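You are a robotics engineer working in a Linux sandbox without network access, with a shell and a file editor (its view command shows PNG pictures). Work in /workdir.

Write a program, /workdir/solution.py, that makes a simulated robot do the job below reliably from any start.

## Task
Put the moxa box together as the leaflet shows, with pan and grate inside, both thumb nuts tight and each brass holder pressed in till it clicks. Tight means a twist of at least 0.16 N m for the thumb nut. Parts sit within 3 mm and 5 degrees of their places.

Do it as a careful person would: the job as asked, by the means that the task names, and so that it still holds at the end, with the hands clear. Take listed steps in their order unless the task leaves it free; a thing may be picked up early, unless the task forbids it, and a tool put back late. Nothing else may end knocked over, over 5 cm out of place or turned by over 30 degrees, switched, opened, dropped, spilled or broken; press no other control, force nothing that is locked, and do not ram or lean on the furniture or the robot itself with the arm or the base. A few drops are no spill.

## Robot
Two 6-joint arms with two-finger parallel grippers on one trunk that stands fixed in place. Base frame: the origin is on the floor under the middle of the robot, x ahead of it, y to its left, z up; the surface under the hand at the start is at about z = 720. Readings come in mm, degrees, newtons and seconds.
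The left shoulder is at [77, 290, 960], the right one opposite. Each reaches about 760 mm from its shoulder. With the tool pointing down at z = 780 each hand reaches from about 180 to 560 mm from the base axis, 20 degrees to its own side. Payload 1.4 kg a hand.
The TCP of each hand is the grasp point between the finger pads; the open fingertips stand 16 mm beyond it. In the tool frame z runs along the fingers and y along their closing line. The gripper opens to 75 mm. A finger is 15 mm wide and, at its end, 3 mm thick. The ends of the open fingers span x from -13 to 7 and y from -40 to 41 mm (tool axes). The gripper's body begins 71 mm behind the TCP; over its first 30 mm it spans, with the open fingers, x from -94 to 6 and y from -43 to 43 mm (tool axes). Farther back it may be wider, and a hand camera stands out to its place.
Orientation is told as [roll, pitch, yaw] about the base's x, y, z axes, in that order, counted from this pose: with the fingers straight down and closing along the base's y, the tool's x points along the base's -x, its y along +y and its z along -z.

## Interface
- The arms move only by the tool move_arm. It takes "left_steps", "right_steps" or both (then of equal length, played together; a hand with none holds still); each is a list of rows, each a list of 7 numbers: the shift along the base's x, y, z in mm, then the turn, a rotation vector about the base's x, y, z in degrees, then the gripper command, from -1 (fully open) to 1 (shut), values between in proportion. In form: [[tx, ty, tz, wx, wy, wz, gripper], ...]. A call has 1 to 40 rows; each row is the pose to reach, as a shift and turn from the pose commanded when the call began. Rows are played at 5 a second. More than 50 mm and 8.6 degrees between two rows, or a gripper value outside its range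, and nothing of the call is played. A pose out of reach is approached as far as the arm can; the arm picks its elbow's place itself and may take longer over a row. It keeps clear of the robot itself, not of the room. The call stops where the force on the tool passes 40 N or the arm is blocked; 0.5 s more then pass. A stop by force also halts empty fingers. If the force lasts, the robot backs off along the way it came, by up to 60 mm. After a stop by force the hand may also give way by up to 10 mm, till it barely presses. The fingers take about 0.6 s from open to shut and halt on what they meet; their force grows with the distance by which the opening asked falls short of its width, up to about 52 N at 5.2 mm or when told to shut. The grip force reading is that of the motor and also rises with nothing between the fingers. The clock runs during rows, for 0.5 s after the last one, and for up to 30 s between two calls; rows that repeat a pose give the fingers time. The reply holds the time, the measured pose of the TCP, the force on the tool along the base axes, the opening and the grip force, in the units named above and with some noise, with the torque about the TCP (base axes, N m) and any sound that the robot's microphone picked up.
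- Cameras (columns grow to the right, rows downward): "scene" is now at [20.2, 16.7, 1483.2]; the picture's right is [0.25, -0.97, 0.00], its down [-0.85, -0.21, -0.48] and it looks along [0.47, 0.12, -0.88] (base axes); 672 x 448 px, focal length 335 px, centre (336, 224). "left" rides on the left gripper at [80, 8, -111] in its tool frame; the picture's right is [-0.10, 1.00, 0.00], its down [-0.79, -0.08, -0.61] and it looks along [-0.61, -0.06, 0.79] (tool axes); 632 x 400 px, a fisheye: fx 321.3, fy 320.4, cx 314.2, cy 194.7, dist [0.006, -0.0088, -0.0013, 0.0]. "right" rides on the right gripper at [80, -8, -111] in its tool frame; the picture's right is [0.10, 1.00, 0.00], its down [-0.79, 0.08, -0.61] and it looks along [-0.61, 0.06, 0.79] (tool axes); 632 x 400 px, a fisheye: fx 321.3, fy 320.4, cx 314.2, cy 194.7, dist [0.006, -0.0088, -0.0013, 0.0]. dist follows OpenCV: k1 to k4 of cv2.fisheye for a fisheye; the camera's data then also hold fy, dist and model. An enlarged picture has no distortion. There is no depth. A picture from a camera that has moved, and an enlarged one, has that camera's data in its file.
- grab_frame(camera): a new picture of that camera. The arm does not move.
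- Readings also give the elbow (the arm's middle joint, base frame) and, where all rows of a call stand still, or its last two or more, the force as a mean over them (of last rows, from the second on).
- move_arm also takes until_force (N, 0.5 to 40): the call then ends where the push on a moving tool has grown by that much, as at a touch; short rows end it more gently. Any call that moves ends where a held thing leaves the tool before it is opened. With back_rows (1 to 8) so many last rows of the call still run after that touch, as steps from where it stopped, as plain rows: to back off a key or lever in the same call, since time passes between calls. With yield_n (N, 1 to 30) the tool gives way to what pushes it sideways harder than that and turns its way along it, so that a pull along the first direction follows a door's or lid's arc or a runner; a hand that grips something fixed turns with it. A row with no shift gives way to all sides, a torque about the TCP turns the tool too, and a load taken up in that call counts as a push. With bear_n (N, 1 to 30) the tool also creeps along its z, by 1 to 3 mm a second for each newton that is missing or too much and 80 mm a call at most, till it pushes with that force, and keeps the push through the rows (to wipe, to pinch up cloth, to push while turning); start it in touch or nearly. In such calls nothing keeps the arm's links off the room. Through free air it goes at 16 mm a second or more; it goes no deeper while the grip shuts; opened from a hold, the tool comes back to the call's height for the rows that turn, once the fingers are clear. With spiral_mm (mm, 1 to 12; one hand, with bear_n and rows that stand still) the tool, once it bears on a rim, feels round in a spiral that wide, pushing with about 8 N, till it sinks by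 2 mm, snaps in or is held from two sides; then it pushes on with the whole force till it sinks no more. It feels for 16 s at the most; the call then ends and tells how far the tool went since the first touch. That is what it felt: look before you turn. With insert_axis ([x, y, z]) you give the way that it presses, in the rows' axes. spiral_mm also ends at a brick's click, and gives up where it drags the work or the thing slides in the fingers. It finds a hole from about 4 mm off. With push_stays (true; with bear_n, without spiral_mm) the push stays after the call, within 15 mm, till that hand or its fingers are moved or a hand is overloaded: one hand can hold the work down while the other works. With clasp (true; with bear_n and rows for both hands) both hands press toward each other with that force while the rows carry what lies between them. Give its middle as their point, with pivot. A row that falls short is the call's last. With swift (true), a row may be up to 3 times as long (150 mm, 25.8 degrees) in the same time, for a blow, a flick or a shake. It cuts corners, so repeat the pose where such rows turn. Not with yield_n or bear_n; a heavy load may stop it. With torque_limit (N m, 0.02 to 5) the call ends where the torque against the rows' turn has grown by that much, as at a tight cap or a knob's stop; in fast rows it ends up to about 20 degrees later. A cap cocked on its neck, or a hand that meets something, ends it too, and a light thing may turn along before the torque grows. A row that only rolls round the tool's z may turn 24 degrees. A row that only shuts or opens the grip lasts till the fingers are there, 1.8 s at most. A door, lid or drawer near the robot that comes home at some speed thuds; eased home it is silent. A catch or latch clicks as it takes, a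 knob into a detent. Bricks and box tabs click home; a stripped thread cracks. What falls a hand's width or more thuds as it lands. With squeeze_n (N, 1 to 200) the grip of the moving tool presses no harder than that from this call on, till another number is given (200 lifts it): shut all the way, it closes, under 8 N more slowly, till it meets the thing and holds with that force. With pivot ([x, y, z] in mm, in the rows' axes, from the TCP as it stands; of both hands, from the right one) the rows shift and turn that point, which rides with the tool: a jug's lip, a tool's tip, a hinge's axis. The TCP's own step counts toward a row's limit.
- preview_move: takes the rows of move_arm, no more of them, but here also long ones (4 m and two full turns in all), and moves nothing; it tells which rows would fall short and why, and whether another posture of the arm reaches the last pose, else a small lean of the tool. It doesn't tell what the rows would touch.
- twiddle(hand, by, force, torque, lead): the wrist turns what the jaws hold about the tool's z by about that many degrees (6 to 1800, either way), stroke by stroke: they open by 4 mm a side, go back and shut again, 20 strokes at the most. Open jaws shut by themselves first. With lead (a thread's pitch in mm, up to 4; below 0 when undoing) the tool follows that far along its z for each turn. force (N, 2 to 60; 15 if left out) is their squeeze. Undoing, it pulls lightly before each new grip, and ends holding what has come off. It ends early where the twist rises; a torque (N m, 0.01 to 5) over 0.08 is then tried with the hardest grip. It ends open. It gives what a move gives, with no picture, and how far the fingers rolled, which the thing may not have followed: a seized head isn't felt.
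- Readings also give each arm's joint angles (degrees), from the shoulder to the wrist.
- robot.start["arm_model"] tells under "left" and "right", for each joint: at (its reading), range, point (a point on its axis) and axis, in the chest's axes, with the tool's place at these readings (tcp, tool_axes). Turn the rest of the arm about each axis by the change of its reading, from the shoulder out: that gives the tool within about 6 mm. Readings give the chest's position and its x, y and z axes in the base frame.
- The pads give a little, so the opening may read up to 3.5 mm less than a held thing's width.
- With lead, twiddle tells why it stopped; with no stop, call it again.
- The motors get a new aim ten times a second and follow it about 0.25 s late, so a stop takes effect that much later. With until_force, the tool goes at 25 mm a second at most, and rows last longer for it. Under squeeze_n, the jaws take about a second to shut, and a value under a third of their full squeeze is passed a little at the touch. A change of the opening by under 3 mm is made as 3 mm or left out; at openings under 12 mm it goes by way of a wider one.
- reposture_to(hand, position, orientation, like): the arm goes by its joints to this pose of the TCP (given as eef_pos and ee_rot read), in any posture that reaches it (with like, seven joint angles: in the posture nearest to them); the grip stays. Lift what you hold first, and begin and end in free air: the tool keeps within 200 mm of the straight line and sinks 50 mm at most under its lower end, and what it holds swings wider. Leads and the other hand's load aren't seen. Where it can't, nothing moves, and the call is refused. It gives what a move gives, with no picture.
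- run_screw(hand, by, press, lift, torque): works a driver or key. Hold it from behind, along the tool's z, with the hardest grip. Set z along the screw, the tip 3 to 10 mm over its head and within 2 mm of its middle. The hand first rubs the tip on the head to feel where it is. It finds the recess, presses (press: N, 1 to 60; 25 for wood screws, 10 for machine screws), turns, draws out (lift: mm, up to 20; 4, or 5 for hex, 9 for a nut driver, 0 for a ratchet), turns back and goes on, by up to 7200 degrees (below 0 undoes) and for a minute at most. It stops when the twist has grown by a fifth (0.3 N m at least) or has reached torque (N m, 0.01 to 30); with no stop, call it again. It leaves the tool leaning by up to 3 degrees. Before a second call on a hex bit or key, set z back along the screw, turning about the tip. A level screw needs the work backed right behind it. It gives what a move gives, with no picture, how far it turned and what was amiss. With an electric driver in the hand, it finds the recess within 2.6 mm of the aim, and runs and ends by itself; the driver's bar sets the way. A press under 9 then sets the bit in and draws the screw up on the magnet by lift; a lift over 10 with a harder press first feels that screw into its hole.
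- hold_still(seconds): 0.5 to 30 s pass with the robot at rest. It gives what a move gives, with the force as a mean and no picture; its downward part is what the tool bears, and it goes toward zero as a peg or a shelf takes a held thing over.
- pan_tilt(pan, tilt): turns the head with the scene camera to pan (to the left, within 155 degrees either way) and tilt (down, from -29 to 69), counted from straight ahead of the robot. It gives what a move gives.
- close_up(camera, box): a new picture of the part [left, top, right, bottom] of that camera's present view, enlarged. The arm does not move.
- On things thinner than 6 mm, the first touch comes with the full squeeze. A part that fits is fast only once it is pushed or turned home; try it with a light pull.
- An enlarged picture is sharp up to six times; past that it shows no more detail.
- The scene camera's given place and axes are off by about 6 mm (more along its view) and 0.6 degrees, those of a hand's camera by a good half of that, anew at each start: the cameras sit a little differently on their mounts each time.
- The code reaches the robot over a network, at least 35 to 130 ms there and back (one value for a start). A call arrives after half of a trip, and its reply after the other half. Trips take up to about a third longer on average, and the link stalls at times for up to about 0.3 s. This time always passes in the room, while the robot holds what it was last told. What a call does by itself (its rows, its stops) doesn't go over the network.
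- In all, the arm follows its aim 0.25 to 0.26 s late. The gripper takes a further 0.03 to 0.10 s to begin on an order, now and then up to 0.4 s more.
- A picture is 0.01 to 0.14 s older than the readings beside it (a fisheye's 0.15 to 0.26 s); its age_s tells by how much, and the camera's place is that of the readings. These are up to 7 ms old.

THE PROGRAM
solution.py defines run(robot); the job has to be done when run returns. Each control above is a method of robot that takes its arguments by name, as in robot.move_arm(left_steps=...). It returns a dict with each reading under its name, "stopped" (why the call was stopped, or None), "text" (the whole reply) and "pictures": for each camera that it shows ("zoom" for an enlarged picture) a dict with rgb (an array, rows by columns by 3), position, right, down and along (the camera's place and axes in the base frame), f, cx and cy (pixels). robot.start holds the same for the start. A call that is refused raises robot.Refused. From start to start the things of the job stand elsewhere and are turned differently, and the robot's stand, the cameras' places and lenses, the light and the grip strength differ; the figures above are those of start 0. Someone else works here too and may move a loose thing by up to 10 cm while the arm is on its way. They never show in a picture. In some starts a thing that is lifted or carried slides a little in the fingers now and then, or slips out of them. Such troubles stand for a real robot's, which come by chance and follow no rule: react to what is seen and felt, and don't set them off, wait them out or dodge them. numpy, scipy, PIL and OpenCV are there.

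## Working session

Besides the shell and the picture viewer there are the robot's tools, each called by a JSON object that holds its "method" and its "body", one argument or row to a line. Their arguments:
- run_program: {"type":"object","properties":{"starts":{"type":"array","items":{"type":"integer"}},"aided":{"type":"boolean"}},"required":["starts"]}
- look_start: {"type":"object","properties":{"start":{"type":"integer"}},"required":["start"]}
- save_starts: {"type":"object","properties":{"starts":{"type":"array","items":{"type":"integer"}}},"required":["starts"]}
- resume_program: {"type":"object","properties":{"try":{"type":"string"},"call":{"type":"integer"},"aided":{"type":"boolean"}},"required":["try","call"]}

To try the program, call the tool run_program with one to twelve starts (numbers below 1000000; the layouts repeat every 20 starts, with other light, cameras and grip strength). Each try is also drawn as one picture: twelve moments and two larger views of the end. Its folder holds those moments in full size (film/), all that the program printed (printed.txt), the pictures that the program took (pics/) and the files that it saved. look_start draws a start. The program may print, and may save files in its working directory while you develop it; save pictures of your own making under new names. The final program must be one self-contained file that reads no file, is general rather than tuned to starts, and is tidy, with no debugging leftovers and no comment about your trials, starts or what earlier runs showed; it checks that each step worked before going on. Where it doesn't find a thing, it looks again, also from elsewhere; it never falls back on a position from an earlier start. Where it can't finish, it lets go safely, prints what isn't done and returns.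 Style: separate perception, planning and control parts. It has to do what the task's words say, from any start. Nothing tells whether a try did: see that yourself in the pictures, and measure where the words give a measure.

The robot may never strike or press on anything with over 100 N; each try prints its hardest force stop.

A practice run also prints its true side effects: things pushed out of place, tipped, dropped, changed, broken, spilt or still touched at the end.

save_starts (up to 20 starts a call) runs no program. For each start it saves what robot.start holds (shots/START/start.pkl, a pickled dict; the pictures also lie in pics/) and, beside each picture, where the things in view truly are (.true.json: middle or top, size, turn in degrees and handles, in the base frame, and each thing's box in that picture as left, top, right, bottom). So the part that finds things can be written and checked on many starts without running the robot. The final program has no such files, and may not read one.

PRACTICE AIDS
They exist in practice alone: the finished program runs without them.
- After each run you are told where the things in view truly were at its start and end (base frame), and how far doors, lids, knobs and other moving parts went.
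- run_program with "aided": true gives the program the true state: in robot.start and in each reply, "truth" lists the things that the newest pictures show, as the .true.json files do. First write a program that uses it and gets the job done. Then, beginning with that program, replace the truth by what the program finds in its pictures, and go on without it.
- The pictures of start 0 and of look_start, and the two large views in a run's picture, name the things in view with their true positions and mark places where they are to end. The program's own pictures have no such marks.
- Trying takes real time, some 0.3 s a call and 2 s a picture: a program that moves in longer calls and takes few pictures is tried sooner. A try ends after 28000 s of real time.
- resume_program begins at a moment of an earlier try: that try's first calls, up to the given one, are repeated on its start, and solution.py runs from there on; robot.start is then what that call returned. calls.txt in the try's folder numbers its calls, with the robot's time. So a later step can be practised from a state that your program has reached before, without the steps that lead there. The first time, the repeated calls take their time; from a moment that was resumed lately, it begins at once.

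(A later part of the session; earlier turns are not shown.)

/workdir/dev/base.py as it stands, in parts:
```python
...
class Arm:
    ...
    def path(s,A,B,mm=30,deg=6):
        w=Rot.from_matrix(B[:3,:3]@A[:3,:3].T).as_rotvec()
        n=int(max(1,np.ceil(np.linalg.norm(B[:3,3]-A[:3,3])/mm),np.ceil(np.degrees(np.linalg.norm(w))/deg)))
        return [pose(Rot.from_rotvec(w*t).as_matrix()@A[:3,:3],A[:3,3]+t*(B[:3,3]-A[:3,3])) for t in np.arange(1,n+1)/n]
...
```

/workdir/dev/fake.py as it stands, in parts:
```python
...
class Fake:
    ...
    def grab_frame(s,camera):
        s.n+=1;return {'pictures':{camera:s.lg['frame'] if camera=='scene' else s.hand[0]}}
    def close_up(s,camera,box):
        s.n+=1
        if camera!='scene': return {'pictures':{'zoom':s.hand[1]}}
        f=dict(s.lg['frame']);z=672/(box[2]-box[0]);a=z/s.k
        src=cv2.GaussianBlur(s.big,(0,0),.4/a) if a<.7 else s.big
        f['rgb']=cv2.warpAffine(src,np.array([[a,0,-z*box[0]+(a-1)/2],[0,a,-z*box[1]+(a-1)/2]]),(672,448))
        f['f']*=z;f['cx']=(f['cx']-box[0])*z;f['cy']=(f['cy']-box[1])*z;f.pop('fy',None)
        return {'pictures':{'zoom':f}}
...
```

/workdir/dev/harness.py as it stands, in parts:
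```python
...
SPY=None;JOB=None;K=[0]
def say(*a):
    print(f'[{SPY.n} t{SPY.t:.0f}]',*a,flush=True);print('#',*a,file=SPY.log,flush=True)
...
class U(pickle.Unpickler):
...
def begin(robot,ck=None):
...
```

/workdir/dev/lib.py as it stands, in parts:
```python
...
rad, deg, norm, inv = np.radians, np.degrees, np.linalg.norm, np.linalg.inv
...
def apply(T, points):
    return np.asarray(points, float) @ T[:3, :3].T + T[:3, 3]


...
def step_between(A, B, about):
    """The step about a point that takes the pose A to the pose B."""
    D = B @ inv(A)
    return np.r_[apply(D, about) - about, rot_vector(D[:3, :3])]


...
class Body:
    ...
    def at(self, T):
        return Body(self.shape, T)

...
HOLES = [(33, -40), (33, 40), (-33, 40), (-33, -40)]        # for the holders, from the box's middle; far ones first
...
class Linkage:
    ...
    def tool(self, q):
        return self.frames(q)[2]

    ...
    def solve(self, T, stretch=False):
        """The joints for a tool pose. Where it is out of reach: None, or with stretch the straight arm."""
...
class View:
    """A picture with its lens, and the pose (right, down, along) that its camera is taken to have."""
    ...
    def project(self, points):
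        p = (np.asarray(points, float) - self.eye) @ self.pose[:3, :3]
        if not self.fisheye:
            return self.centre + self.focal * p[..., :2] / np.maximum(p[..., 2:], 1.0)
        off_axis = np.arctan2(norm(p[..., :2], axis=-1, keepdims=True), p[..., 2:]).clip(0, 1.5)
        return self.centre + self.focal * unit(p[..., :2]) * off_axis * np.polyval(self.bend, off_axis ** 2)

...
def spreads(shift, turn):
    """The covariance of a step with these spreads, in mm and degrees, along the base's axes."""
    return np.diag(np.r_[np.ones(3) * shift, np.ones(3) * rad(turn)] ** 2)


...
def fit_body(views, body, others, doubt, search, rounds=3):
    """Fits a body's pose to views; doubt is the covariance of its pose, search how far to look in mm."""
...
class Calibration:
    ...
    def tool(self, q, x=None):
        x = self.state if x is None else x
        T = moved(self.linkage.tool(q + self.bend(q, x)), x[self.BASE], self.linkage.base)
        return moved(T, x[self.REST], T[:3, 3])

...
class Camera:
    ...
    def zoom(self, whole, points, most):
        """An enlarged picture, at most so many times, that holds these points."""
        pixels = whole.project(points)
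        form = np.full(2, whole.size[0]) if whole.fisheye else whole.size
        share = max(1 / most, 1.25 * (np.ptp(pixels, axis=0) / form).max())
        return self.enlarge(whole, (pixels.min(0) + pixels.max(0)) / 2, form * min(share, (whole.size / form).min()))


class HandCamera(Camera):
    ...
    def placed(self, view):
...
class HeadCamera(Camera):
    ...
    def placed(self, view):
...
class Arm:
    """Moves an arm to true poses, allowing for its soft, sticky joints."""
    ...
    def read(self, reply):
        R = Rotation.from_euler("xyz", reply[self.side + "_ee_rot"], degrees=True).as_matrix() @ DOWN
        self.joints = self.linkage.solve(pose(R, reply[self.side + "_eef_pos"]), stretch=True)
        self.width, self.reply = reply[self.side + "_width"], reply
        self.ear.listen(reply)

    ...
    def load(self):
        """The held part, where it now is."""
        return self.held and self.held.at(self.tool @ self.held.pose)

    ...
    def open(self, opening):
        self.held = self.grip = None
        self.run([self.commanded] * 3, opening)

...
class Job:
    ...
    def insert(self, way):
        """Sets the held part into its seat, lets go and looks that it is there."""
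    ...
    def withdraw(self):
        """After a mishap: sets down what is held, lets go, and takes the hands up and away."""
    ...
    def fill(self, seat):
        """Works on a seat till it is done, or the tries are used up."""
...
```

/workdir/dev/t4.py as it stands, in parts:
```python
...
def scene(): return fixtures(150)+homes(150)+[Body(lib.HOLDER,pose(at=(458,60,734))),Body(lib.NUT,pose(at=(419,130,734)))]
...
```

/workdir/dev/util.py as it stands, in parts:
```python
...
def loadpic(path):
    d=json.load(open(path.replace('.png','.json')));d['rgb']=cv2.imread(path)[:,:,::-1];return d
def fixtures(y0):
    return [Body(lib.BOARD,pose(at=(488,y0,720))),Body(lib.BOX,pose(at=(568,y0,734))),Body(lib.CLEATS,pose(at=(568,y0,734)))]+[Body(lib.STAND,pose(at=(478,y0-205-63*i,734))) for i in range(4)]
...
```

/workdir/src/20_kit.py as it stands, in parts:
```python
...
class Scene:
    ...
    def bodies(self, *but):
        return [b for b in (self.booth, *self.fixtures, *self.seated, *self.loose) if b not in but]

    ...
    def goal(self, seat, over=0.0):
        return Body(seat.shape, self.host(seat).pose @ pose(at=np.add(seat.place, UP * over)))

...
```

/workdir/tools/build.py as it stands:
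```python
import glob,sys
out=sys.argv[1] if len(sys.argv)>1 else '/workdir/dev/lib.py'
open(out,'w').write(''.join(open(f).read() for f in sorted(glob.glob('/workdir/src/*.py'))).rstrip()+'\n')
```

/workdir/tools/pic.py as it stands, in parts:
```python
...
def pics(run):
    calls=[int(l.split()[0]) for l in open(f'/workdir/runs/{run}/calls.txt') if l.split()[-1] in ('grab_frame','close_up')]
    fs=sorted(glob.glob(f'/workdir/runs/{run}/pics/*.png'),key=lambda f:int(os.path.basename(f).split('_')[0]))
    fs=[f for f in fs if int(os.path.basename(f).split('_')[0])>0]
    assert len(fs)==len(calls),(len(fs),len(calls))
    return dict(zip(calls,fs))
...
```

```bash
cd /workdir && cat > dev/x1.py <<'EOF'
"""end offsets of box, lid, holders and sticks from the last head zoom of a run"""
import glob,sys
from util import *
import harness as H
for d in sorted(glob.glob('/workdir/runs/'+sys.argv[1]+'*')):
    ck=glob.glob(d+'/ck_*_12.pkl')
    if not ck: continue
    job,_,_=H.U(open(ck[0],'rb')).load();sc=job.scene
    f=max(glob.glob(d+'/pics/*zoom.png'),key=lambda s:int(s.split('/')[-1].split('_')[0]))
    v=job.head.placed(View(loadpic(f)))
    def off(b,nom):
        ft=fit_body([v],b,sc.bodies(b),spreads([2,2,.02],[.02,.02,1]),3,4)
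        return (apply(inv(sc.box.pose),b.at(ft.pose).middle)[:2]-nom).round(1)
    S=sc.seats
    print(d.split('/')[-1],'cleat',off(sc.fixtures[1],0),'box',off(sc.box,0),'lid',off(S[2].part,0),'(thought',apply(inv(sc.box.pose),S[2].part.middle)[:2].round(1),') hold',*[off(S[5+i].part,HOLES[i]) for i in range(4)],'stick',*[off(S[9+i].part,HOLES[i]) for i in range(4)])
EOF
cd dev && python3 x1.py 037; python3 x1.py 038
```

```text
037_start132 cleat [-0.  -0.1] box [-1.  -0.5] lid [-1.6  0.9] (thought [-0.4  0.1] ) hold [-0.9  0.9] [-1.2  1.1] [-1.5  0.8] [-1.1  0.5] stick [-2.2  0.4] [-2.6  0.1] [-3.1  0.6] [-2.3  0.2]
037_start204 cleat [-0.1 -0.1] box [-1.2  0.6] lid [0.6 1.7] (thought [ 0.2 -0.1] ) hold [1.5 1.7] [1.2 2. ] [0.8 1.8] [1.  1.7] stick [0.3 2.1] [0.2 1.5] [0.  1.8] [-0.   1.5]
037_start206 cleat [-0.1 -0. ] box [-1.3 -0.3] lid [-0.1  0. ] (thought [-0.3  0.4] ) hold [ 0.4 -0.2] [0.5 0. ] [0.2 0.1] [ 0.1 -0.1] stick [-0.9 -0.8] [-0.4 -0.6] [-1.  -0.1] [-0.8 -0.6]
037_start210 cleat [ 0.1 -0.3] box [-0.9 -0.4] lid [-1.8  1. ] (thought [-0.6  0.1] ) hold [-1.3  0.8] [-0.9  1. ] [-1.1  1.3] [-1.5  1. ] stick [-3.   0.1] [-2.6  0.4] [-2.6  0.6] [-2.4  0.8]
037_start34 cleat [-0. -0.] box [-1.1 -0.7] lid [-1.9  1.4] (thought [ 0.1 -0.2] ) hold [-1.3  1.7] [-1.2  1.8] [-1.5  2. ] [-1.6  1.8] stick [-3.5  1. ] [-2.5  0.9] [-2.5  1.1] [-2.7  1.2]
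037_start43 cleat [-0.2 -0.1] box [-1.1 -0.3] lid [-0.9  1.7] (thought [-0.5 -0. ] ) hold [-0.8  1.4] [0.1 1.6] [-0.1  2.3] [-1.1  2.1] stick [-2.7  1.2] [-1.2  0.7] [-1.4  1.2] [-2.1  1.5]
038_start300 cleat [-0.1 -0. ] box [-4.  -1.1] lid [-2.1  2.3] (thought [0.5 0.1] ) hold [-1.4  2.3] [-1.4  2.6] [-1.7  2.5] [-1.7  2.2] stick [-2.9  1.6] [-3.2  1.7] [-3.4  2. ] [-3.   1.6]
038_start301 cleat [-0.1 -0. ] box [-1.1 -0.5] lid [-2.1  2. ] (thought [0.3 0. ] ) hold [-1.5  1.9] [-1.3  2. ] [-1.6  2.3] [-1.8  2.1] stick [-2.7  1.9] [-3.1  1.7] [-3.2  1.7] [-3.   2.3]
038_start302 cleat [-0.1  0. ] box [-1.5 -0.3] lid [-2.3  1.7] (thought [0.1 0. ] ) hold [-1.6  2.2] [-1.6  2.4] [-2.   2.4] [-1.8  2.2] stick [-3.1  1.7] [-2.6  2.1] [-3.1  1.5] [-3.2  1.8]
038_start307 cleat [-0.  -0.1] box [-0.9 -0.4] lid [-2.   1.9] (thought [-0.1 -0.5] ) hold [-1.3  1.9] [-1.3  2. ] [-1.6  2.2] [-1.7  2. ] stick [-2.8  1.1] [-2.8  1.1] [-3.1  1.2] [-2.7  1.5]
038_start308 cleat [-0.2 -0.1] box [-0.4 -0.6] lid [-1.7  1.4] (thought [-0.1  0.1] ) hold [-1.2  1.1] [-0.6  1.4] [-0.9  1.7] [-1.5  1.6] stick [-2.6  0.4] [-2.3  0.5] [-2.4  0.9] [-2.3  1.3]
038_start309 cleat [-0.  -0.1] box [-1.2 -0.2] lid [-2.  2.] (thought [-0.4  0.2] ) hold [-1.4  2. ] [-1.4  2.3] [-1.6  2.3] [-1.7  2.1] stick [-2.5  1.6] [-2.5  1.4] [-3.   2.1] [-2.7  1.2]
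038_start311 cleat [-0.1 -0. ] box [-0.9 -0.2] lid [-1.9  2. ] (thought [-0.1  0. ] ) hold [-1.3  2. ] [-1.2  2.2] [-1.5  2.3] [-1.7  2.1] stick [-2.7  2. ] [-2.4  1.2] [-2.6  1.3] [-2.7  1.8]
038_start313 cleat [-0.2 -0.1] box [2.2 2.1] lid [-2.2  1. ] (thought [0.6 0. ] ) hold [-1.6  1.1] [-1.6  1.2] [-2.   1.1] [-1.8  0.9] stick [-2.6  0.6] [-2.5  0.6] [-3.3  0.6] [-3.2  0.5]
038_start315 cleat [-0.  -0.1] box [-0.6 -0.5] lid [-1.7  1.6] (thought [ 0.1 -0. ] ) hold [-1.4  1.4] [-0.9  1.7] [-1.1  2.1] [-1.7  1.9] stick [-2.5  0.9] [-1.9  0.7] [-2.3  1.3] [-2.6  1.5]
038_start317 cleat [-0.2 -0.2] box [-0.4  0.4] lid [-2.1  0.8] (thought [-0.1 -0. ] ) hold [-1.2  0.7] [-1.4  0.9] [-1.5  1. ] [-1.5  0.7] stick [-2.5  0.5] [-2.6  0.2] [-2.9  1. ] [-2.6  0.7]
038_start318 cleat [-0.  -0.2] box [-3.5 -1.4] lid [-2.3  2.1] (thought [-0.6  0.2] ) hold [-1.6  2.2] [-1.6  2.4] [-1.8  2.4] [-1.8  2.2] stick [-3.2  1.7] [-2.8  1.4] [-2.7  1.6] [-3.7  1.6]
```

```bash
cd /workdir && cat >> dev/harness.py <<'EOF'
def watch_lid():
    """after each move near the box: where lid and box truly are, from their pixel boxes in a head zoom"""
    raw=SPY.r;v=JOB.head.placed(View(raw.grab_frame(camera='scene')['pictures']['scene']))
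    px=v.project(JOB.scene.goal(JOB.scene.seats[2]).skin);mid=(px.min(0)+px.max(0))/2;sz=np.array([120,80]);box=[int(a) for a in np.r_[mid-sz/2,mid+sz/2]]
    c=JOB.scene.goal(JOB.scene.seats[2]).middle;J=np.c_[v.project(c+[1,0,0])-v.project(c),v.project(c+[0,1,0])-v.project(c)]*672/120
    st={}
    def now():
        r=raw.close_up(camera='scene',box=box);tr=r['truth']['things'] if isinstance(r['truth'],dict) else r['truth'];out=[]
        for name in('moxa box lid','moxa box'):
            t=[t for t in tr if t['name']==name]
            if not t: out.append('?');continue
            t=t[0];b=np.array(t['box'],float);m=(b[:2]+b[2:])/2;st.setdefault(name,m)
            out.append(f"{name[-3:]} {np.array(t['centre'][:2])-[568,round(c[1]/50)*50]} yaw {t['yaw']} fine {np.linalg.solve(J,m-st[name]).round(1)}")
        s=' '.join(out)
        if s!=st.get('last'): say('LID',s)
        st['last']=s
    now()
    play=getattr(lib.Arm.play,'orig',lib.Arm.play)
    def g(arm,*a,**k):
        r=play(arm,*a,**k)
        if norm(arm.tool[:3,3]-c)<170: now()
        return r
    g.orig=play;lib.Arm.play=g
def lidrun(robot,ck,first,last):
    job,_=begin(robot,ck)
    try:
        watch_lid()
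        for s in job.scene.seats[first:last]: job.fill(s)
        job.withdraw();say('RESULT',[int(s.done) for s in job.scene.seats])
    except Exception: say('CRASH',traceback.format_exc())
    print(' '*1400)
EOF
cat > solution.py <<'EOF'
import sys; sys.path.insert(0,'/workdir/dev'); import harness as H
def run(robot): H.lidrun(robot,'038_start300/ck_391_4.pkl',5,13)
EOF
python3 tools/build.py
```

```text
(no output)
```

{"method": "resume_program", "body": {
  "try": "038_start300",
  "call": 391,
  "aided": true
}}

```text
start 300: the program ran to its end; ended at 924 s after 2 calls; force stops 0; side effects: none; picture: runs/039_start300/film.png
truly, at the start (base frame, mm): ash pan middle [388.0, 340.0, 743.0], turned -90.0 degrees; ember grate middle [393.0, 500.0, 743.0], turned -90.0 degrees; moxa box lid middle [543.0, 400.0, 752.0], turned -90.0 degrees; moxa stick middle [478.0, -55.0, 779.0], turned -90.0 degrees; moxa stick middle [478.0, -118.0, 779.0], turned -90.0 degrees; moxa stick middle [478.0, -181.0, 779.0], turned -90.0 degrees; moxa stick middle [478.0, -244.0, 779.0], turned -90.0 degrees; thumb nut middle [419.0, 130.0, 743.0], turned -149.0 degrees; thumb nut middle [319.0, 183.0, 732.0], turned 91.0 degrees; brass holder middle [591.0, -44.0, 750.0], turned -35.0 degrees; brass holder middle [458.0, 60.0, 750.0], turned -62.0 degrees; brass holder middle [299.0, -14.0, 734.0], turned -72.0 degrees; brass holder middle [358.0, -338.0, 736.0], turned 113.0 degrees; moxa box work board middle [488.0, 150.0, 736.0], turned -90.0 degrees; moxa box middle [568.0, 150.0, 775.0], turned -90.0 degrees
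truly, at the end (base frame, mm): ash pan middle [567.0, 150.0, 751.0], turned -90.0 degrees; ember grate middle [568.0, 150.0, 771.0], turned -90.0 degrees; moxa box lid middle [566.0, 152.0, 812.0], turned -90.0 degrees; moxa stick middle [478.0, -55.0, 779.0], turned -90.0 degrees; moxa stick middle [478.0, -118.0, 779.0], turned -90.0 degrees; moxa stick middle [478.0, -181.0, 779.0], turned -90.0 degrees; moxa stick middle [478.0, -244.0, 779.0], turned -90.0 degrees; thumb nut middle [567.0, 72.0, 813.0], turned 176.0 degrees; thumb nut middle [568.0, 230.0, 813.0], turned -43.0 degrees; brass holder middle [591.0, -44.0, 750.0], turned -35.0 degrees; brass holder middle [458.0, 60.0, 750.0], turned -62.0 degrees; brass holder middle [299.0, -14.0, 734.0], turned -72.0 degrees; brass holder middle [358.0, -338.0, 736.0], turned 113.0 degrees
[391 t924] CRASH Traceback (most recent call last):
  File "/workdir/dev/harness.py", line 168, in lidrun
    watch_lid()
    ~~~~~~~~~^^
  File "/workdir/dev/harness.py", line 158, in watch_lid
    now()
    ~~~^^
  File "/workdir/dev/harness.py", line 153, in now
    t=t[0];b=np.array(t['box'],float);m=(b[:2]+b[2:])/2;st.setdefault(name,m)
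                      ~^^^^^^^
KeyError: 'box'
```

```bash
cd /workdir && cat > dev/x2.py <<'EOF'
"""lid offset after each seat, from the head's tiles"""
import glob,sys
from util import *
import harness as H
sys.path.insert(0,'/workdir/tools');from pic import pics
for d in sorted(glob.glob('/workdir/runs/'+sys.argv[1]+'*')):
    out=[];m=pics(d.split('/')[-1])
    for i in range(2,13):
        ck=glob.glob(d+f'/ck_*_{i}.pkl')
        if not ck: continue
        job,n,_=H.U(open(ck[0],'rb')).load();sc=job.scene
        c=min((k for k in m if k>n and m[k].endswith('scene.png')),default=None);vs=[]
        if c is None: continue
        while m.get(c+1,'').endswith('zoom.png'): c+=1;vs.append(job.head.placed(View(loadpic(m[c]))))
        b=sc.seats[2].part
        if not vs: continue
        ft=fit_body(vs[:7],b,sc.bodies(b),spreads([2,2,.02],[.02,.02,1]),3,4)
        o=apply(inv(sc.box.pose),b.at(ft.pose).middle)[:2];out.append(f'{i}:{o[0]:4.1f},{o[1]:4.1f}')
    print(d.split('_')[-1][5:].rjust(3),' '.join(out))
EOF
cd dev && python3 x2.py 037; python3 x2.py 038
```

```text
132 2:-1.0, 0.7 3:-1.4, 0.1 4:-1.2, 0.5 5:-1.3, 0.4 6:-1.6, 1.2 7:-1.8, 0.9 8:-1.9, 1.0 9:-2.0, 1.0 10:-2.0, 0.9 11:-2.0, 1.0 12:-1.6, 0.9
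204 2: 0.7,-0.3 3: 1.0, 0.7 4: 0.3, 1.7 5: 0.2, 1.7 6: 0.2, 1.7 7: 0.2, 1.7 8: 0.6, 1.6 9: 0.6, 1.6 10: 0.5, 1.6 11: 0.6, 1.7 12: 0.6, 1.7
206 2:-1.1, 1.4 3: 0.1, 0.1 4: 0.1, 0.1 5: 0.1, 0.1 6:-0.1, 0.1 7:-0.2, 0.0 8:-0.1, 0.0 9:-0.2,-0.0 10:-0.2,-0.0 11:-0.2,-0.0 12:-0.1, 0.0
210 2:-1.4, 0.3 3:-1.4, 0.6 4:-1.5, 0.7 5:-1.5, 0.6 6:-1.9, 1.0 7:-1.9, 1.0 8:-1.9, 1.0 9:-1.9, 1.0 10:-2.0, 1.0 11:-1.9, 1.0 12:-1.8, 1.0
 34 2: 0.0,-0.1 3:-1.6, 1.0 4:-1.8, 1.6 5:-1.9, 1.5 6:-1.8, 1.5 7:-2.0, 1.4 8:-2.1, 1.3 9:-2.1, 1.4 10:-2.2, 1.3 11:-2.2, 1.3 12:-1.9, 1.4
 43 2:-1.4, 1.3 3:-0.6, 1.7 4:-0.7, 1.8 5:-0.2, 1.4 6:-0.5, 1.6 7:-0.5, 1.6 8:-1.0, 1.8 9:-1.0, 1.8 10:-1.0, 1.8 11:-1.0, 1.8 12:-0.9, 1.7
300 2: 0.7, 1.3 3:-1.7, 2.0 4:-2.2, 2.3 5:-2.1, 2.3 6:-2.1, 2.4 7:-2.3, 2.4 8:-2.4, 2.5 9:-2.5, 2.4 10:-2.5, 2.4 11:-2.5, 2.4 12:-2.1, 2.3
301 2: 0.8, 1.2 3:-1.5, 1.4 4:-1.6, 2.0 5:-1.7, 2.0 6:-2.0, 2.2 7:-2.1, 2.2 8:-2.3, 2.1 9:-2.3, 2.1 10:-2.3, 2.2 11:-2.3, 2.1 12:-2.1, 2.0
302 2:-0.1, 1.0 3:-1.4, 1.3 4:-2.1, 2.0 5:-2.1, 2.0 6:-2.1, 2.0 7:-2.2, 2.1 8:-2.6, 2.3 9:-2.6, 2.3 10:-2.6, 2.3 11:-2.6, 2.2 12:-2.3, 1.7
305 2: 1.1, 0.3 3:-1.6, 1.4 4:-1.7, 2.0 5:-1.9, 2.1 6:-1.9, 2.0 7:-1.9, 2.0
307 2:-0.3,-0.6 3:-1.4, 1.4 4:-2.0, 2.2 5:-2.0, 2.2 6:-2.0, 2.1 7:-2.0, 2.2 8:-2.2, 2.1 9:-2.2, 2.1 10:-2.3, 2.1 11:-2.3, 2.0 12:-2.0, 1.9
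308 2:-0.3, 0.9 3:-2.0, 1.0 4:-1.4, 1.1 5:-1.4, 1.1 6:-1.6, 1.1 7:-1.7, 1.2 8:-2.0, 1.5 9:-1.9, 1.5 10:-2.0, 1.5 11:-2.0, 1.5 12:-1.7, 1.4
309 2:-1.0, 1.2 3:-1.4, 1.5 4:-2.0, 2.2 5:-2.0, 2.2 6:-2.0, 2.1 7:-2.1, 2.1 8:-2.2, 2.1 9:-2.2, 2.1 10:-2.2, 2.1 11:-2.1, 2.1 12:-2.0, 2.0
311 2:-0.4, 0.3 3:-1.4, 1.4 4:-1.9, 2.2 5:-2.0, 2.1 6:-2.0, 2.1 7:-2.1, 2.1 8:-2.1, 2.1 9:-2.1, 2.1 10:-2.1, 2.1 11:-2.1, 2.1 12:-1.9, 2.0
313 2: 0.8, 0.4 3:-2.0, 1.0 4:-2.2, 1.3 5:-2.1, 1.3 6:-2.2, 1.3 7:-2.4, 1.2 8:-2.5, 1.1 9:-2.5, 1.1 10:-2.6, 1.1 11:-2.5, 1.1 12:-2.2, 1.0
315 2: 0.1, 0.2 3:-1.7, 1.2 4:-1.5, 1.8 5:-1.5, 1.8 6:-1.7, 1.8 7:-1.8, 1.8 8:-1.9, 1.8 9:-1.9, 1.8 10:-1.9, 1.8 11:-1.9, 1.8 12:-1.7, 1.6
317 2:-0.4,-0.2 3:-1.9,-0.2 4:-1.8, 0.6 5:-1.9, 0.6 6:-2.3, 0.7 7:-2.3, 0.8 8:-2.5, 0.8 9:-2.5, 0.8 10:-2.5, 0.9 11:-2.4, 0.8 12:-2.1, 0.8
318 2:-1.4, 0.8 3:-1.4, 1.4 4:-2.1, 2.2 5:-2.0, 2.0 6:-2.3, 2.2 7:-2.4, 2.2 8:-2.5, 2.3 9:-2.5, 2.3 10:-2.5, 2.3 11:-2.5, 2.2 12:-2.3, 2.1
```

```bash
cd /workdir && python3 - <<'EOF'
import re
s=open('dev/harness.py').read()
a=s.index("def watch_lid():");b=s.index("    now()\n    play=")
s=s[:a]+'''def watch_lid():
    """after each move near the box: where lid and box truly are, and how they show in a head zoom"""
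    raw=SPY.r;sc=JOB.scene;v=JOB.head.placed(View(raw.grab_frame(camera='scene')['pictures']['scene']))
    px=v.project(sc.goal(sc.seats[2]).skin);mid=(px.min(0)+px.max(0))/2;sz=np.array([120,80]);box=[int(a) for a in np.r_[mid-sz/2,mid+sz/2]]
    c=sc.goal(sc.seats[2]).middle;st={}
    def now():
        r=raw.close_up(camera='scene',box=box);tr=r['truth']['things'] if isinstance(r['truth'],dict) else r['truth'];out=[];o=np.array([568,round(c[1]/50)*50,0])
        for t in tr:
            if t['name'] in('moxa box lid','moxa box','thumb nut') and t['centre'][2]>770: out.append(f"{t['name'][-3:]} {np.array(t['centre'])-o} t{t['tilt']}"+(f" yaw {t['yaw']}" if 'nut' not in t['name'] else ''))
        v=JOB.head.placed(View(r['pictures']['zoom']));v.hidden[:]=0;b=sc.goal(sc.seats[2])
        ft=fit_body([v],b,sc.bodies(sc.seats[2].part),spreads([2,2,.02],[.02,.02,1]),3,4);d=step_between(b.pose,ft.pose,b.middle)
        say('LID',d[:2].round(1),round(deg(d[5]),2),'m%.2f'%ft.match,*out)
'''+s[b:]
open('dev/harness.py','w').write(s)
EOF
cat > solution.py <<'EOF'
import sys; sys.path.insert(0,'/workdir/dev'); import harness as H
def run(robot): H.lidrun(robot,'038_start300/ck_113_2.pkl',3,5)
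EOF
```

```text
(no output)
```

{"method": "resume_program", "body": {
  "try": "038_start300",
  "call": 113,
  "aided": true
}}

```text
start 300: the program ran to its end; ended at 860 s after 376 calls; force stops 0; side effects: none; picture: runs/040_start300/film.png
truly, at the start (base frame, mm): ash pan middle [388.0, 340.0, 743.0], turned -90.0 degrees; ember grate middle [393.0, 500.0, 743.0], turned -90.0 degrees; moxa box lid middle [543.0, 400.0, 752.0], turned -90.0 degrees; moxa stick middle [478.0, -55.0, 779.0], turned -90.0 degrees; moxa stick middle [478.0, -118.0, 779.0], turned -90.0 degrees; moxa stick middle [478.0, -181.0, 779.0], turned -90.0 degrees; moxa stick middle [478.0, -244.0, 779.0], turned -90.0 degrees; thumb nut middle [419.0, 130.0, 743.0], turned -149.0 degrees; thumb nut middle [319.0, 183.0, 732.0], turned 91.0 degrees; brass holder middle [591.0, -44.0, 750.0], turned -35.0 degrees; brass holder middle [458.0, 60.0, 750.0], turned -62.0 degrees; brass holder middle [299.0, -14.0, 734.0], turned -72.0 degrees; brass holder middle [358.0, -338.0, 736.0], turned 113.0 degrees; moxa box work board middle [488.0, 150.0, 736.0], turned -90.0 degrees; moxa box middle [568.0, 150.0, 775.0], turned -90.0 degrees
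truly, at the end (base frame, mm): ash pan middle [567.0, 149.0, 751.0], turned -90.0 degrees; ember grate middle [567.0, 149.0, 771.0], turned -90.0 degrees; moxa box lid middle [566.0, 152.0, 812.0], turned -90.0 degrees; moxa stick middle [478.0, -55.0, 779.0], turned -90.0 degrees; moxa stick middle [478.0, -118.0, 779.0], turned -90.0 degrees; moxa stick middle [478.0, -181.0, 779.0], turned -90.0 degrees; moxa stick middle [478.0, -244.0, 779.0], turned -90.0 degrees; thumb nut middle [567.0, 71.0, 813.0], turned 173.0 degrees; thumb nut middle [568.0, 229.0, 813.0], turned -35.0 degrees; brass holder middle [591.0, -44.0, 750.0], turned -35.0 degrees; brass holder middle [458.0, 60.0, 750.0], turned -62.0 degrees; brass holder middle [299.0, -14.0, 734.0], turned -72.0 degrees; brass holder middle [358.0, -338.0, 736.0], turned 113.0 degrees
4 t848] LID [-1.9  2.2] -0.15 m0.77 lid [ -2.   2. 812.] t0 yaw -90.0 nut [ -1. -79. 813.] t0 nut [  0.  79. 813.] t0 box [  0.   0. 775.] t0 yaw -90.0
[325 t849] LID [-1.9  2.1] -0.16 m0.74 lid [ -2.   2. 812.] t0 yaw -90.0 nut [ -1. -79. 813.] t0 nut [  0.  79. 813.] t0 box [ -1.   0. 775.] t0 yaw -90.0
[325 t849] firm True 12 0.33
[326 t850] LID [-2.   2.3] -0.13 m0.72 lid [ -2.   2. 812.] t0 yaw -90.0 nut [ -1. -79. 813.] t0 nut [ -1.  79. 813.] t0 box [ -1.   0. 775.] t0 yaw -90.0
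[327 t852] LID [-2.   2.2] -0.16 m0.74 lid [ -2.   2. 812.] t0 yaw -90.0 nut [ -1. -79. 813.] t0 nut [  0.  79. 813.] t0 box [  0.   0. 775.] t0 yaw -90.0
[328 t855] LID [-2.   2.2] -0.13 m0.85 lid [ -2.   2. 812.] t0 yaw -90.0 nut [ -1. -79. 813.] t0 nut [  0.  79. 813.] t0 box [  0.   0. 775.] t0 yaw -90.0
[329 t855] pose True rest [ 1.  -1.1  0.7] [0.15 0.27 0.32]
[330 t855] seated thumb nut OK m0.79 n84 moved [ 1.7 -0.5  0.1] [ 0.4 -0.2 -0. ] err[ 1.7 -0.5  0.1] tilt 0.4/0 yaw -90.0/-35.0
[331 t860] FILLED thumb nut
[331 t860] CHECKPOINT 4
[331 t860] RESULT [1, 1, 1, 1, 1, 0, 0, 0, 0, 0, 0, 0, 0]
```

```bash
cd /workdir && grep -vE "pose|survey" runs/040_start300/printed.txt | sed 's/ yaw -90.0//g; s/ t0//g; s/  */ /g' | cut -c1-120 | awk 'NR<45 || NR%4==0' | head -80
```

```text
[113 t177] LID [0.8 1.2] 0.22 m0.90 lid [ 1. 1. 812.]
[118 t177] PLAN l mb nut [405. 127.] t1 g0.7 pick az-12 ln26 c0.0+0.2 -> seat az-29 ln25 c0.0+0.4 bend41
[119 t186] LID [0.9 1.2] 0.19 m0.24 lid [ 1. 1. 812.] box [ 0. 0. 775.]
[121 t186] find thumb nut OK m0.78 n84 moved [-0.2 -0.3 -0.3] [0.1 0.2 0. ] err[-0.4 -0.1 -0.2] tilt 1.1/0 yaw -90.6/-14
[122 t190] LID [0.9 1.3] 0.17 m0.41 lid [ 1. 1. 812.] box [ 0. 0. 775.]
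[122 t190] settle [-0.2 0.2 -1.4] [-0.1 0.1 0.1] lag [ 0.1 0.3 0.1 -0.2 -0.2 -0.1]
[123 t192] LID [0.9 1.2] 0.22 m0.48 lid [ 1. 1. 812.] box [ 0. 0. 775.]
[124 t194] LID [0.9 1.2] 0.2 m0.48 lid [ 1. 1. 812.] box [ 0. 0. 775.]
[125 t196] LID [0.9 1.2] 0.17 m0.27 lid [ 1. 1. 812.] nut [-152. -20. 785.] t1 box [ 0. 0. 775.]
[126 t201] LID [0.8 1.3] 0.2 m0.76 lid [ 1. 1. 812.] nut [ -2. -80. 841.] t1 box [ 0. 0. 775.]
[127 t201] held thumb nut OK m0.90 n33 moved [ 1.6 -1.3 -1.4] [ 0.4 1.1 -0.3] err[ 0.9 -2. -0.8] tilt 1.0/1 yaw -108.4/-
[128 t201] held thumb nut OK m0.87 n72 moved [-1.4 1.1 1.3] [ 0.7 0.4 -0.1] err[-0.5 -0.9 0.4] tilt 1.7/1 yaw -108.5/-16
[129 t205] LID [0.8 1.2] 0.19 m0.72 lid [ 1. 1. 812.] nut [ -2. -78. 829.] box [ 0. 0. 775.]
[130 t208] LID [0.8 1.2] 0.19 m0.73 lid [ 1. 1. 812.] nut [ -1. -78. 829.] box [ 0. 0. 775.]
[130 t208] settle [ 0.2 0.4 -0.4] [-0.2 0. 0. ] lag [ 0.2 0.3 0.1 -0.3 -0.2 -0.2]
[131 t210] LID [0.8 1.4] 0.18 m0.71 lid [ 1. 1. 812.] nut [ 0. -79. 819.] box [ 0. 0. 775.]
[132 t211] LID [0.7 1.4] 0.2 m0.71 lid [ 1. 1. 812.] nut [ 0. -79. 819.] box [ 0. 0. 775.]
[132 t211] lower short -0.8 [-0.6 1.1]
[133 t213] LID [0.7 1.4] 0.19 m0.73 lid [ 1. 1. 812.] nut [ 0. -79. 819.] box [ 0. 0. 775.]
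[134 t214] LID [0.7 1.4] 0.21 m0.71 lid [ 1. 1. 812.] nut [ 0. -79. 819.] box [ 0. 0. 775.]
[135 t217] LID [0.7 1.4] 0.2 m0.76 lid [ 1. 1. 812.] nut [ 0. -79. 819.] box [ 0. 0. 775.]
[137 t217] seated thumb nut OK m0.80 n85 moved [-0.2 -1.1 -0. ] [ 0.1 -0.2 0. ] err[-0.3 -1. -0. ] tilt 0.2/0/-166.0
[137 t217] TURN l mb nut [554. 70.] g0.2 pick az38 ln45 c0.3+0.5 -> seat az-89 ln45 c1.1+0.5 bend33 128
[138 t224] LID [0.7 1.4] 0.22 m0.36 lid [ 1. 1. 812.] nut [ 0. -79. 819.] box [ 0. 0. 775.]
[140 t228] LID [0.6 1.4] 0.38 m0.25 lid [ 1. 1. 812.] nut [ 0. -79. 819.] box [ 0. 0. 775.]
[140 t228] settle [-0.2 0.8 -0.1] [-0.1 0.1 0.1] lag [ 0.1 0.3 0.1 -0.2 -0.2 -0.1]
[141 t230] LID [0.6 1.3] 0.27 m0.20 lid [ 1. 1. 812.] nut [ 0. -79. 819.] box [ 0. 0. 775.]
[142 t233] LID [0.6 1.3] 0.41 m0.23 lid [ 1. 1. 812.] nut [ 0. -79. 819.] box [ 0. 0. 775.]
[143 t238] LID [0.8 1.3] 0.23 m0.70 lid [ 1. 1. 812.] nut [ 0. -79. 819.] box [ 0. 0. 775.]
[144 t243] LID [0.3 1.5] 0.14 m0.21 lid [ 1. 1. 812.] nut [ 0. -79. 819.] box [ 0. 0. 775.]
[145 t246] LID [-0. 1.8] 0.52 m0.20 lid [ 0. 1. 812.] nut [ 0. -79. 819.] box [ 0. 0. 775.]
[146 t250] LID [0.3 1.8] 0.12 m0.70 lid [ 0. 1. 812.] nut [ 0. -79. 818.] box [ 0. 0. 775.]
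[147 t256] LID [-0.3 1.9] 0.31 m0.20 lid [ 0. 1. 812.] nut [ 0. -79. 818.] box [ 0. 0. 775.]
[148 t258] LID [-0. 1.9] 0.0 m0.20 lid [ 0. 1. 812.] nut [ 0. -79. 818.] box [ 0. 0. 775.]
[149 t263] LID [-0.1 1.9] 0.01 m0.69 lid [ 0. 1. 812.] nut [ 0. -79. 818.] box [ 0. 0. 775.]
[150 t268] LID [-0.5 1.8] 0.0 m0.21 lid [ 0. 1. 812.] nut [ 0. -79. 818.] box [ 0. 0. 775.]
[151 t271] LID [-0.8 1.9] 0.38 m0.20 lid [ 0. 1. 812.] nut [ 0. -79. 818.] box [ 0. 0. 775.]
[152 t276] LID [-0.5 1.8] -0.18 m0.69 lid [ 0. 1. 812.] nut [ 0. -79. 818.] box [ 0. 0. 775.]
[153 t281] LID [-1. 2.] 0.04 m0.21 lid [ -1. 1. 812.] nut [ 0. -79. 818.] box [ 0. 0. 775.]
[154 t284] LID [-1. 1.6] -0.11 m0.21 lid [ -1. 1. 812.] nut [ 0. -79. 818.] box [ 0. 0. 775.]
[155 t289] LID [-0.8 2. ] -0.22 m0.71 lid [ -1. 1. 812.] nut [ -1. -79. 817.] box [ 0. 0. 775.]
[156 t294] LID [-1.4 1.8] -0.16 m0.21 lid [ -1. 1. 812.] nut [ -1. -79. 817.] box [ 0. 0. 775.]
[157 t297] LID [-1.5 1.8] -0.04 m0.21 lid [ -1. 1. 812.] nut [ -1. -79. 817.] box [ 0. 0. 775.]
[158 t302] LID [-1.2 1.8] -0.36 m0.70 lid [ -1. 1. 812.] nut [ -1. -79. 817.] box [ 0. 0. 775.]
[162 t320] LID [1.1 1.3] 0.11 m0.24 lid [ 1. 1. 812.] nut [ 0. -79. 816.] box [ 0. 0. 775.]
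[166 t336] LID [0.7 1.8] -0.06 m0.21 lid [ 1. 1. 812.] nut [ 0. -79. 816.] box [ 0. 0. 775.]
[170 t354] LID [0.3 1.9] -0.18 m0.69 lid [ 0. 1. 812.] nut [ 0. -79. 815.] box [ 0. 0. 775.]
[174 t372] LID [-0.5 1.7] -0.26 m0.21 lid [ 0. 1. 812.] nut [ 0. -79. 815.] box [ 0. 0. 775.]
[178 t388] LID [-0.8 1.8] -0.63 m0.22 lid [ -1. 2. 812.] nut [ -1. -79. 815.] box [ 0. 0. 775.]
[182 t405] LID [-1.2 2. ] -0.57 m0.70 lid [ -1. 1. 812.] yaw -91.0 nut [ -1. -79. 814.] box [ 0. 0. 775.]
[186 t423] LID [-1.2 1.5] -0.48 m0.21 lid [ -1. 1. 812.] nut [ -1. -79. 814.] box [ 0. 0. 775.]
[190 t439] LID [-1.5 1.7] -0.54 m0.21 lid [ -1. 1. 812.] yaw -91.0 nut [ -1. -79. 813.] box [ 0. 0. 775.] yaw -91.0
[194 t453] LID [-1.5 1.7] -0.45 m0.23 lid [ -1. 1. 812.] nut [ -1. -79. 813.] box [ 0. 0. 775.]
[198 t460] LID [-1.4 1.8] -0.5 m0.32 lid [ -1. 1. 812.] nut [ -1. -79. 813.] box [ 0. 0. 775.]
[201 t471] LID [-1.7 1.7] -0.21 m0.22 lid [ -1. 1. 812.] nut [ -1. -79. 813.] box [ 0. 0. 775.]
[205 t478] LID [-1.5 1.9] -0.41 m0.28 lid [ -1. 1. 812.] nut [ -1. -79. 813.] box [ 0. 0. 775.]
[209 t484] LID [-1.5 1.6] -0.5 m0.38 lid [ -1. 1. 812.] yaw -91.0 nut [ -1. -79. 813.] box [ 0. 0. 775.] yaw -91.0
[213 t491] LID [-1.4 1.6] -0.56 m0.41 lid [ -1. 1. 812.] yaw -91.0 nut [ -1. -79. 813.] box [ 0. 0. 775.] yaw -91.0
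[216 t497] LID [-1.4 1.6] -0.52 m0.58 lid [ -1. 1. 812.] yaw -91.0 nut [ -1. -79. 813.] box [ 0. 0. 775.] yaw -91.0
[224 t502] PLAN l mb nut [304. 180.] t88 g1.5 pick az2 ln13 c0.0+0.5 -> board az-30 ln6 c3.6+0.4 bend69
[235 t541] held thumb nut OK m0.85 n56 moved [-0. -0.1 0.2] [0.5 0.7 0.4] err[ 1.6 -1.4 -1.5] tilt 84.5/85 yaw 68.0/64.0
[252 t568] find thumb nut OK m0.97 n71 moved [ 1.1 -0.7 1.6] [ 0.9 2.2 -1. ] err[ 0.9 -0.4 1.3] tilt 85.6/87 yaw 71.6/62
[260 t589] held thumb nut OK m0.99 n68 moved [-1.5 -1.6 -0.4] [0.2 0. 0.1] err[ 0.3 -1.1 0.2] tilt 0.6/1 yaw -43.4/-22.0
[263 t601] settle [ 0.3 -0.2 -1.3] [ 0.2 -0.3 0.1] lag [-0.2 0.4 -0.2 -0.2 0.3 -0.2]
[266 t605] LID [-1.9 1.9] -0.16 m0.28 lid [ -2. 1. 812.] nut [ -1. -79. 813.] nut [ 0. 79. 819.] box [ 0. 0. 775.]
[270 t610] TURN l mb nut [553. 228.] g0.1 pick az68 ln20 c1.4+0.6 -> seat az-82 ln20 c1.3+0.6 bend33 150
[275 t629] LID [-1.7 1.7] -0.3 m0.76 lid [ -2. 1. 812.] nut [ -1. -79. 813.] nut [ 0. 79. 819.] box [ 0. 0. 775.]
[279 t646] LID [-2.1 2.1] 0.0 m0.78 lid [ -2. 2. 812.] nut [ -1. -79. 813.] nut [ -1. 79. 819.] box [ -1. 0. 775.]
[283 t665] LID [-2. 2.2] 0.03 m0.81 lid [ -2. 2. 812.] nut [ -1. -79. 813.] nut [ -1. 79. 818.] box [ -1. 0. 775.]
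[287 t685] LID [-2. 2.2] 0.06 m0.78 lid [ -2. 2. 812.] nut [ 0. -78. 813.] nut [ -1. 80. 817.] box [ -1. 1. 775.]
[291 t702] LID [-2. 2.2] 0.06 m0.77 lid [ -2. 2. 812.] nut [ -1. -78. 813.] nut [ -1. 80. 817.] box [ -1. 1. 775.]
[295 t721] LID [-2. 2.2] 0.05 m0.81 lid [ -2. 2. 812.] nut [ -1. -78. 813.] nut [ -1. 80. 816.] box [ -1. 1. 775.]
[299 t741] LID [-2. 2.2] 0.05 m0.76 lid [ -2. 2. 812.] nut [ -1. -78. 813.] nut [ -1. 80. 816.] box [ -1. 1. 775.]
[303 t758] LID [-2. 2.3] 0.06 m0.77 lid [ -2. 2. 812.] nut [ -1. -78. 813.] nut [ -1. 80. 815.] box [ -1. 1. 775.]
[307 t777] LID [-2. 2.3] 0.02 m0.81 lid [ -2. 2. 812.] nut [ -1. -78. 813.] nut [ -1. 80. 814.] box [ -1. 1. 775.]
[311 t797] LID [-2.1 2.2] 0.01 m0.77 lid [ -2. 2. 812.] nut [ -1. -78. 813.] nut [ -1. 80. 814.] box [ -1. 1. 775.]
[315 t814] LID [-2.1 2.3] 0.01 m0.77 lid [ -2. 2. 812.] nut [ -1. -78. 813.] nut [ -1. 80. 814.] box [ -1. 1. 775.]
[319 t835] LID [-2.1 2.3] 0.01 m0.80 lid [ -2. 2. 812.] nut [ -1. -78. 813.] nut [ -1. 80. 813.] box [ -1. 1. 775.]
[323 t846] LID [-1.9 2.1] -0.14 m0.78 lid [ -2. 2. 812.] nut [ -1. -79. 813.] nut [ 0. 79. 813.] box [ -1. 0. 775.]
[326 t850] LID [-2. 2.3] -0.13 m0.72 lid [ -2. 2. 812.] nut [ -1. -79. 813.] nut [ -1. 79. 813.] box [ -1. 0. 775.]
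```

```bash
cd /workdir && grep -E "^(14[0-9]|15[0-9]|16[0-3]) t|# LID" runs/040_start300/calls.log | awk '/^14[0-9]|^15[0-9]|^16[0-3]/{p=1;print;next} p{print "      ",$0;p=0}' | sed 's/ yaw -90.0//g; s/ t0//g; s/  */ /g' | cut -c1-210; grep -n "FINGER_OUTLINE" -A4 src/25_robot.py | head -30
```

```text
140 t227.6 left 13 {} [564.0, 62.4, 851.2] [-3.7, -44.5, 41.7] F [-0.5, -0.8, 0.4] M [0.02, -0.01, 0.02] w 36.8 0.0 
 # LID [0.6 1.4] 0.38 m0.25 lid [ 1. 1. 812.] nut [ 0. -79. 819.] box [ 0. 0. 775.]
141 t229.8 left 7 {} [563.8, 62.7, 829.5] [-3.8, -44.4, 41.8] F [-1.4, 0.5, -0.9] M [0.04, -0.01, 0.0] w 36.8 0.1 
 # LID [0.6 1.3] 0.27 m0.20 lid [ 1. 1. 812.] nut [ 0. -79. 819.] box [ 0. 0. 775.]
142 t232.9 left 6 {'squeeze_n': 17} [562.2, 63.1, 826.6] [-3.1, -44.1, 41.3] F [-1.1, 0.7, -0.7] M [0.02, -0.08, -0.03] w 23.8 14.4 
 # LID [0.6 1.3] 0.41 m0.23 lid [ 1. 1. 812.] nut [ 0. -79. 819.] box [ 0. 0. 775.]
143 t237.5 left 19 {} [566.2, 79.5, 824.2] [-2.2, -44.5, -86.0] F [-3.2, 0.2, 2.3] M [-0.01, 0.07, 0.03] w 23.8 13.8 
 # LID [0.8 1.3] 0.23 m0.70 lid [ 1. 1. 812.] nut [ 0. -79. 819.] box [ 0. 0. 775.]
144 t242.7 left 22 {} [564.6, 65.3, 828.4] [-3.8, -44.2, 42.1] F [1.8, -3.0, -0.4] M [0.02, 0.01, 0.02] w 36.8 0.1 
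 # LID [0.3 1.5] 0.14 m0.21 lid [ 1. 1. 812.] nut [ 0. -79. 819.] box [ 0. 0. 775.]
145 t245.5 left 6 {'squeeze_n': 17} [563.6, 63.6, 826.9] [-4.0, -44.3, 42.1] F [-0.4, 0.4, -1.0] M [-0.01, 0.01, -0.02] w 24.1 14.6 
 # LID [-0. 1.8] 0.52 m0.20 lid [ 0. 1. 812.] nut [ 0. -79. 819.] box [ 0. 0. 775.]
146 t250.2 left 19 {} [566.9, 78.7, 824.2] [-2.0, -44.8, -86.9] F [-3.9, -0.7, 0.3] M [-0.03, -0.11, 0.04] w 24.1 14.8 
 # LID [0.3 1.8] 0.12 m0.70 lid [ 0. 1. 812.] nut [ 0. -79. 818.] box [ 0. 0. 775.]
147 t255.6 left 23 {} [563.6, 63.8, 827.8] [-4.0, -44.1, 42.2] F [-0.1, -0.2, 0.4] M [0.0, -0.02, -0.01] w 36.1 0.0 
 # LID [-0.3 1.9] 0.31 m0.20 lid [ 0. 1. 812.] nut [ 0. -79. 818.] box [ 0. 0. 775.]
148 t258.4 left 6 {'squeeze_n': 17} [564.0, 63.9, 826.8] [-3.9, -44.2, 42.3] F [0.3, 0.2, 0.7] M [-0.1, -0.01, 0.03] w 24.4 13.5 
 # LID [-0. 1.9] 0.0 m0.20 lid [ 0. 1. 812.] nut [ 0. -79. 818.] box [ 0. 0. 775.]
149 t263.1 left 19 {} [566.9, 78.1, 824.9] [-2.2, -45.0, -86.6] F [0.1, -0.1, 1.2] M [0.04, 0.07, 0.02] w 24.4 14.3 
 # LID [-0.1 1.9] 0.01 m0.69 lid [ 0. 1. 812.] nut [ 0. -79. 818.] box [ 0. 0. 775.]
150 t268.3 left 22 {} [563.7, 64.1, 827.8] [-4.0, -44.1, 42.1] F [-1.1, 1.8, 0.5] M [0.0, -0.07, 0.0] w 36.4 0.1 
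 # LID [-0.5 1.8] 0.0 m0.21 lid [ 0. 1. 812.] nut [ 0. -79. 818.] box [ 0. 0. 775.]
151 t271.1 left 6 {'squeeze_n': 17} [563.9, 63.3, 825.4] [-3.7, -43.9, 42.0] F [-0.3, 2.2, 0.7] M [-0.02, 0.03, 0.03] w 24.3 15.0 
 # LID [-0.8 1.9] 0.38 m0.20 lid [ 0. 1. 812.] nut [ 0. -79. 818.] box [ 0. 0. 775.]
152 t275.8 left 19 {} [566.4, 77.9, 823.3] [-2.2, -44.8, -86.8] F [-5.2, 0.6, 1.3] M [-0.05, -0.18, 0.06] w 24.3 15.0 
 # LID [-0.5 1.8] -0.18 m0.69 lid [ 0. 1. 812.] nut [ 0. -79. 818.] box [ 0. 0. 775.]
153 t281.2 left 23 {} [563.7, 63.9, 827.6] [-4.0, -43.9, 42.1] F [-1.5, 0.7, -0.3] M [-0.04, -0.02, -0.02] w 36.3 0.0 
 # LID [-1. 2.] 0.04 m0.21 lid [ -1. 1. 812.] nut [ 0. -79. 818.] box [ 0. 0. 775.]
154 t284.1 left 6 {'squeeze_n': 17} [563.9, 64.0, 827.2] [-3.9, -44.1, 42.2] F [0.3, 0.3, 0.1] M [0.02, 0.09, -0.03] w 24.1 14.2 
 # LID [-1. 1.6] -0.11 m0.21 lid [ -1. 1. 812.] nut [ 0. -79. 818.] box [ 0. 0. 775.]
155 t288.9 left 19 {} [565.4, 75.6, 824.8] [-2.2, -45.0, -86.9] F [-4.9, 0.8, 1.0] M [-0.06, 0.0, 0.04] w 24.1 15.4 
 # LID [-0.8 2. ] -0.22 m0.71 lid [ -1. 1. 812.] nut [ -1. -79. 817.] box [ 0. 0. 775.]
156 t294.4 left 23 {} [564.4, 63.8, 827.5] [-3.7, -44.1, 41.7] F [-1.4, 0.0, -0.4] M [-0.02, -0.01, -0.03] w 37.0 0.0 
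 # LID [-1.4 1.8] -0.16 m0.21 lid [ -1. 1. 812.] nut [ -1. -79. 817.] box [ 0. 0. 775.]
157 t297.2 left 6 {'squeeze_n': 17} [564.1, 64.0, 827.8] [-3.7, -44.0, 42.0] F [-0.3, 0.3, -0.5] M [0.02, 0.1, 0.05] w 23.8 13.8 
 # LID [-1.5 1.8] -0.04 m0.21 lid [ -1. 1. 812.] nut [ -1. -79. 817.] box [ 0. 0. 775.]
158 t301.8 left 19 {} [566.1, 77.4, 825.1] [-2.1, -45.2, -86.5] F [-4.3, 1.0, 1.3] M [0.02, 0.0, 0.03] w 23.8 13.5 
 # LID [-1.2 1.8] -0.36 m0.70 lid [ -1. 1. 812.] nut [ -1. -79. 817.] box [ 0. 0. 775.]
159 t307.1 left 22 {} [563.9, 64.0, 828.4] [-3.8, -43.9, 41.9] F [-0.1, -0.6, 0.1] M [-0.01, 0.0, -0.02] w 36.9 0.0 
 # LID [-1.8 2. ] -0.23 m0.21 lid [ -1. 1. 812.] nut [ -1. -79. 817.] box [ 0. 0. 775.]
160 t310.2 left 6 {'squeeze_n': 17} [564.0, 64.2, 826.4] [-3.6, -44.1, 42.0] F [0.0, -0.1, 0.5] M [-0.01, 0.06, 0.02] w 24.0 14.6 
 # LID [-1.8 1.7] -0.33 m0.21 lid [ -1. 1. 812.] nut [ -1. -79. 817.] box [ 0. 0. 775.]
161 t315.0 left 19 {} [566.2, 77.4, 824.2] [-2.2, -45.1, -86.5] F [-2.6, 0.2, 0.8] M [0.0, 0.02, 0.02] w 24.0 14.1 
 # LID [-1.6 1.8] -0.4 m0.70 lid [ -1. 1. 812.] nut [ -1. -79. 816.] box [ 0. 0. 775.]
162 t320.3 left 22 {} [563.3, 64.6, 827.7] [-3.6, -44.1, 41.9] F [-0.2, 1.0, 0.3] M [-0.02, 0.01, -0.01] w 37.0 0.1 
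 # LID [1.1 1.3] 0.11 m0.24 lid [ 1. 1. 812.] nut [ 0. -79. 816.] box [ 0. 0. 775.]
163 t323.1 left 6 {'squeeze_n': 17} [564.7, 63.7, 825.5] [-4.0, -44.1, 42.2] F [1.1, -0.5, 0.8] M [-0.08, -0.04, 0.02] w 24.1 15.4 
 # LID [1.1 1.3] 0.19 m0.25 lid [ 1. 1. 812.] nut [ 0. -79. 816.] box [ 0. 0. 775.]
11:FINGER_OUTLINE = np.array([(7, 20, -43), (7, 7.8, -14), (7, 3, 13), (6.2, 2.4, 16), (5.2, 0.3, 16), (-4.4, 0, 14),
12-                           (-10.4, 0, 8), (-16.6, 0, 1), (-24.6, 0.5, -8), (-40.7, 1.6, -26)])
13-# A finger's sections: z, the x of its back, its thickness.
14-FINGER_SECTIONS = [(16, -4, 3), (12, -7, 3.5), (8, -11, 4), (3, -15, 5), (-3, -20, 6), (-10, -27, 7), (-18, -34, 10),
15-                   (-27, -43, 14), (-37, -58, 18), (-48, -88, 23), (-60, -88, 24), (-71, -88, 24)]
```

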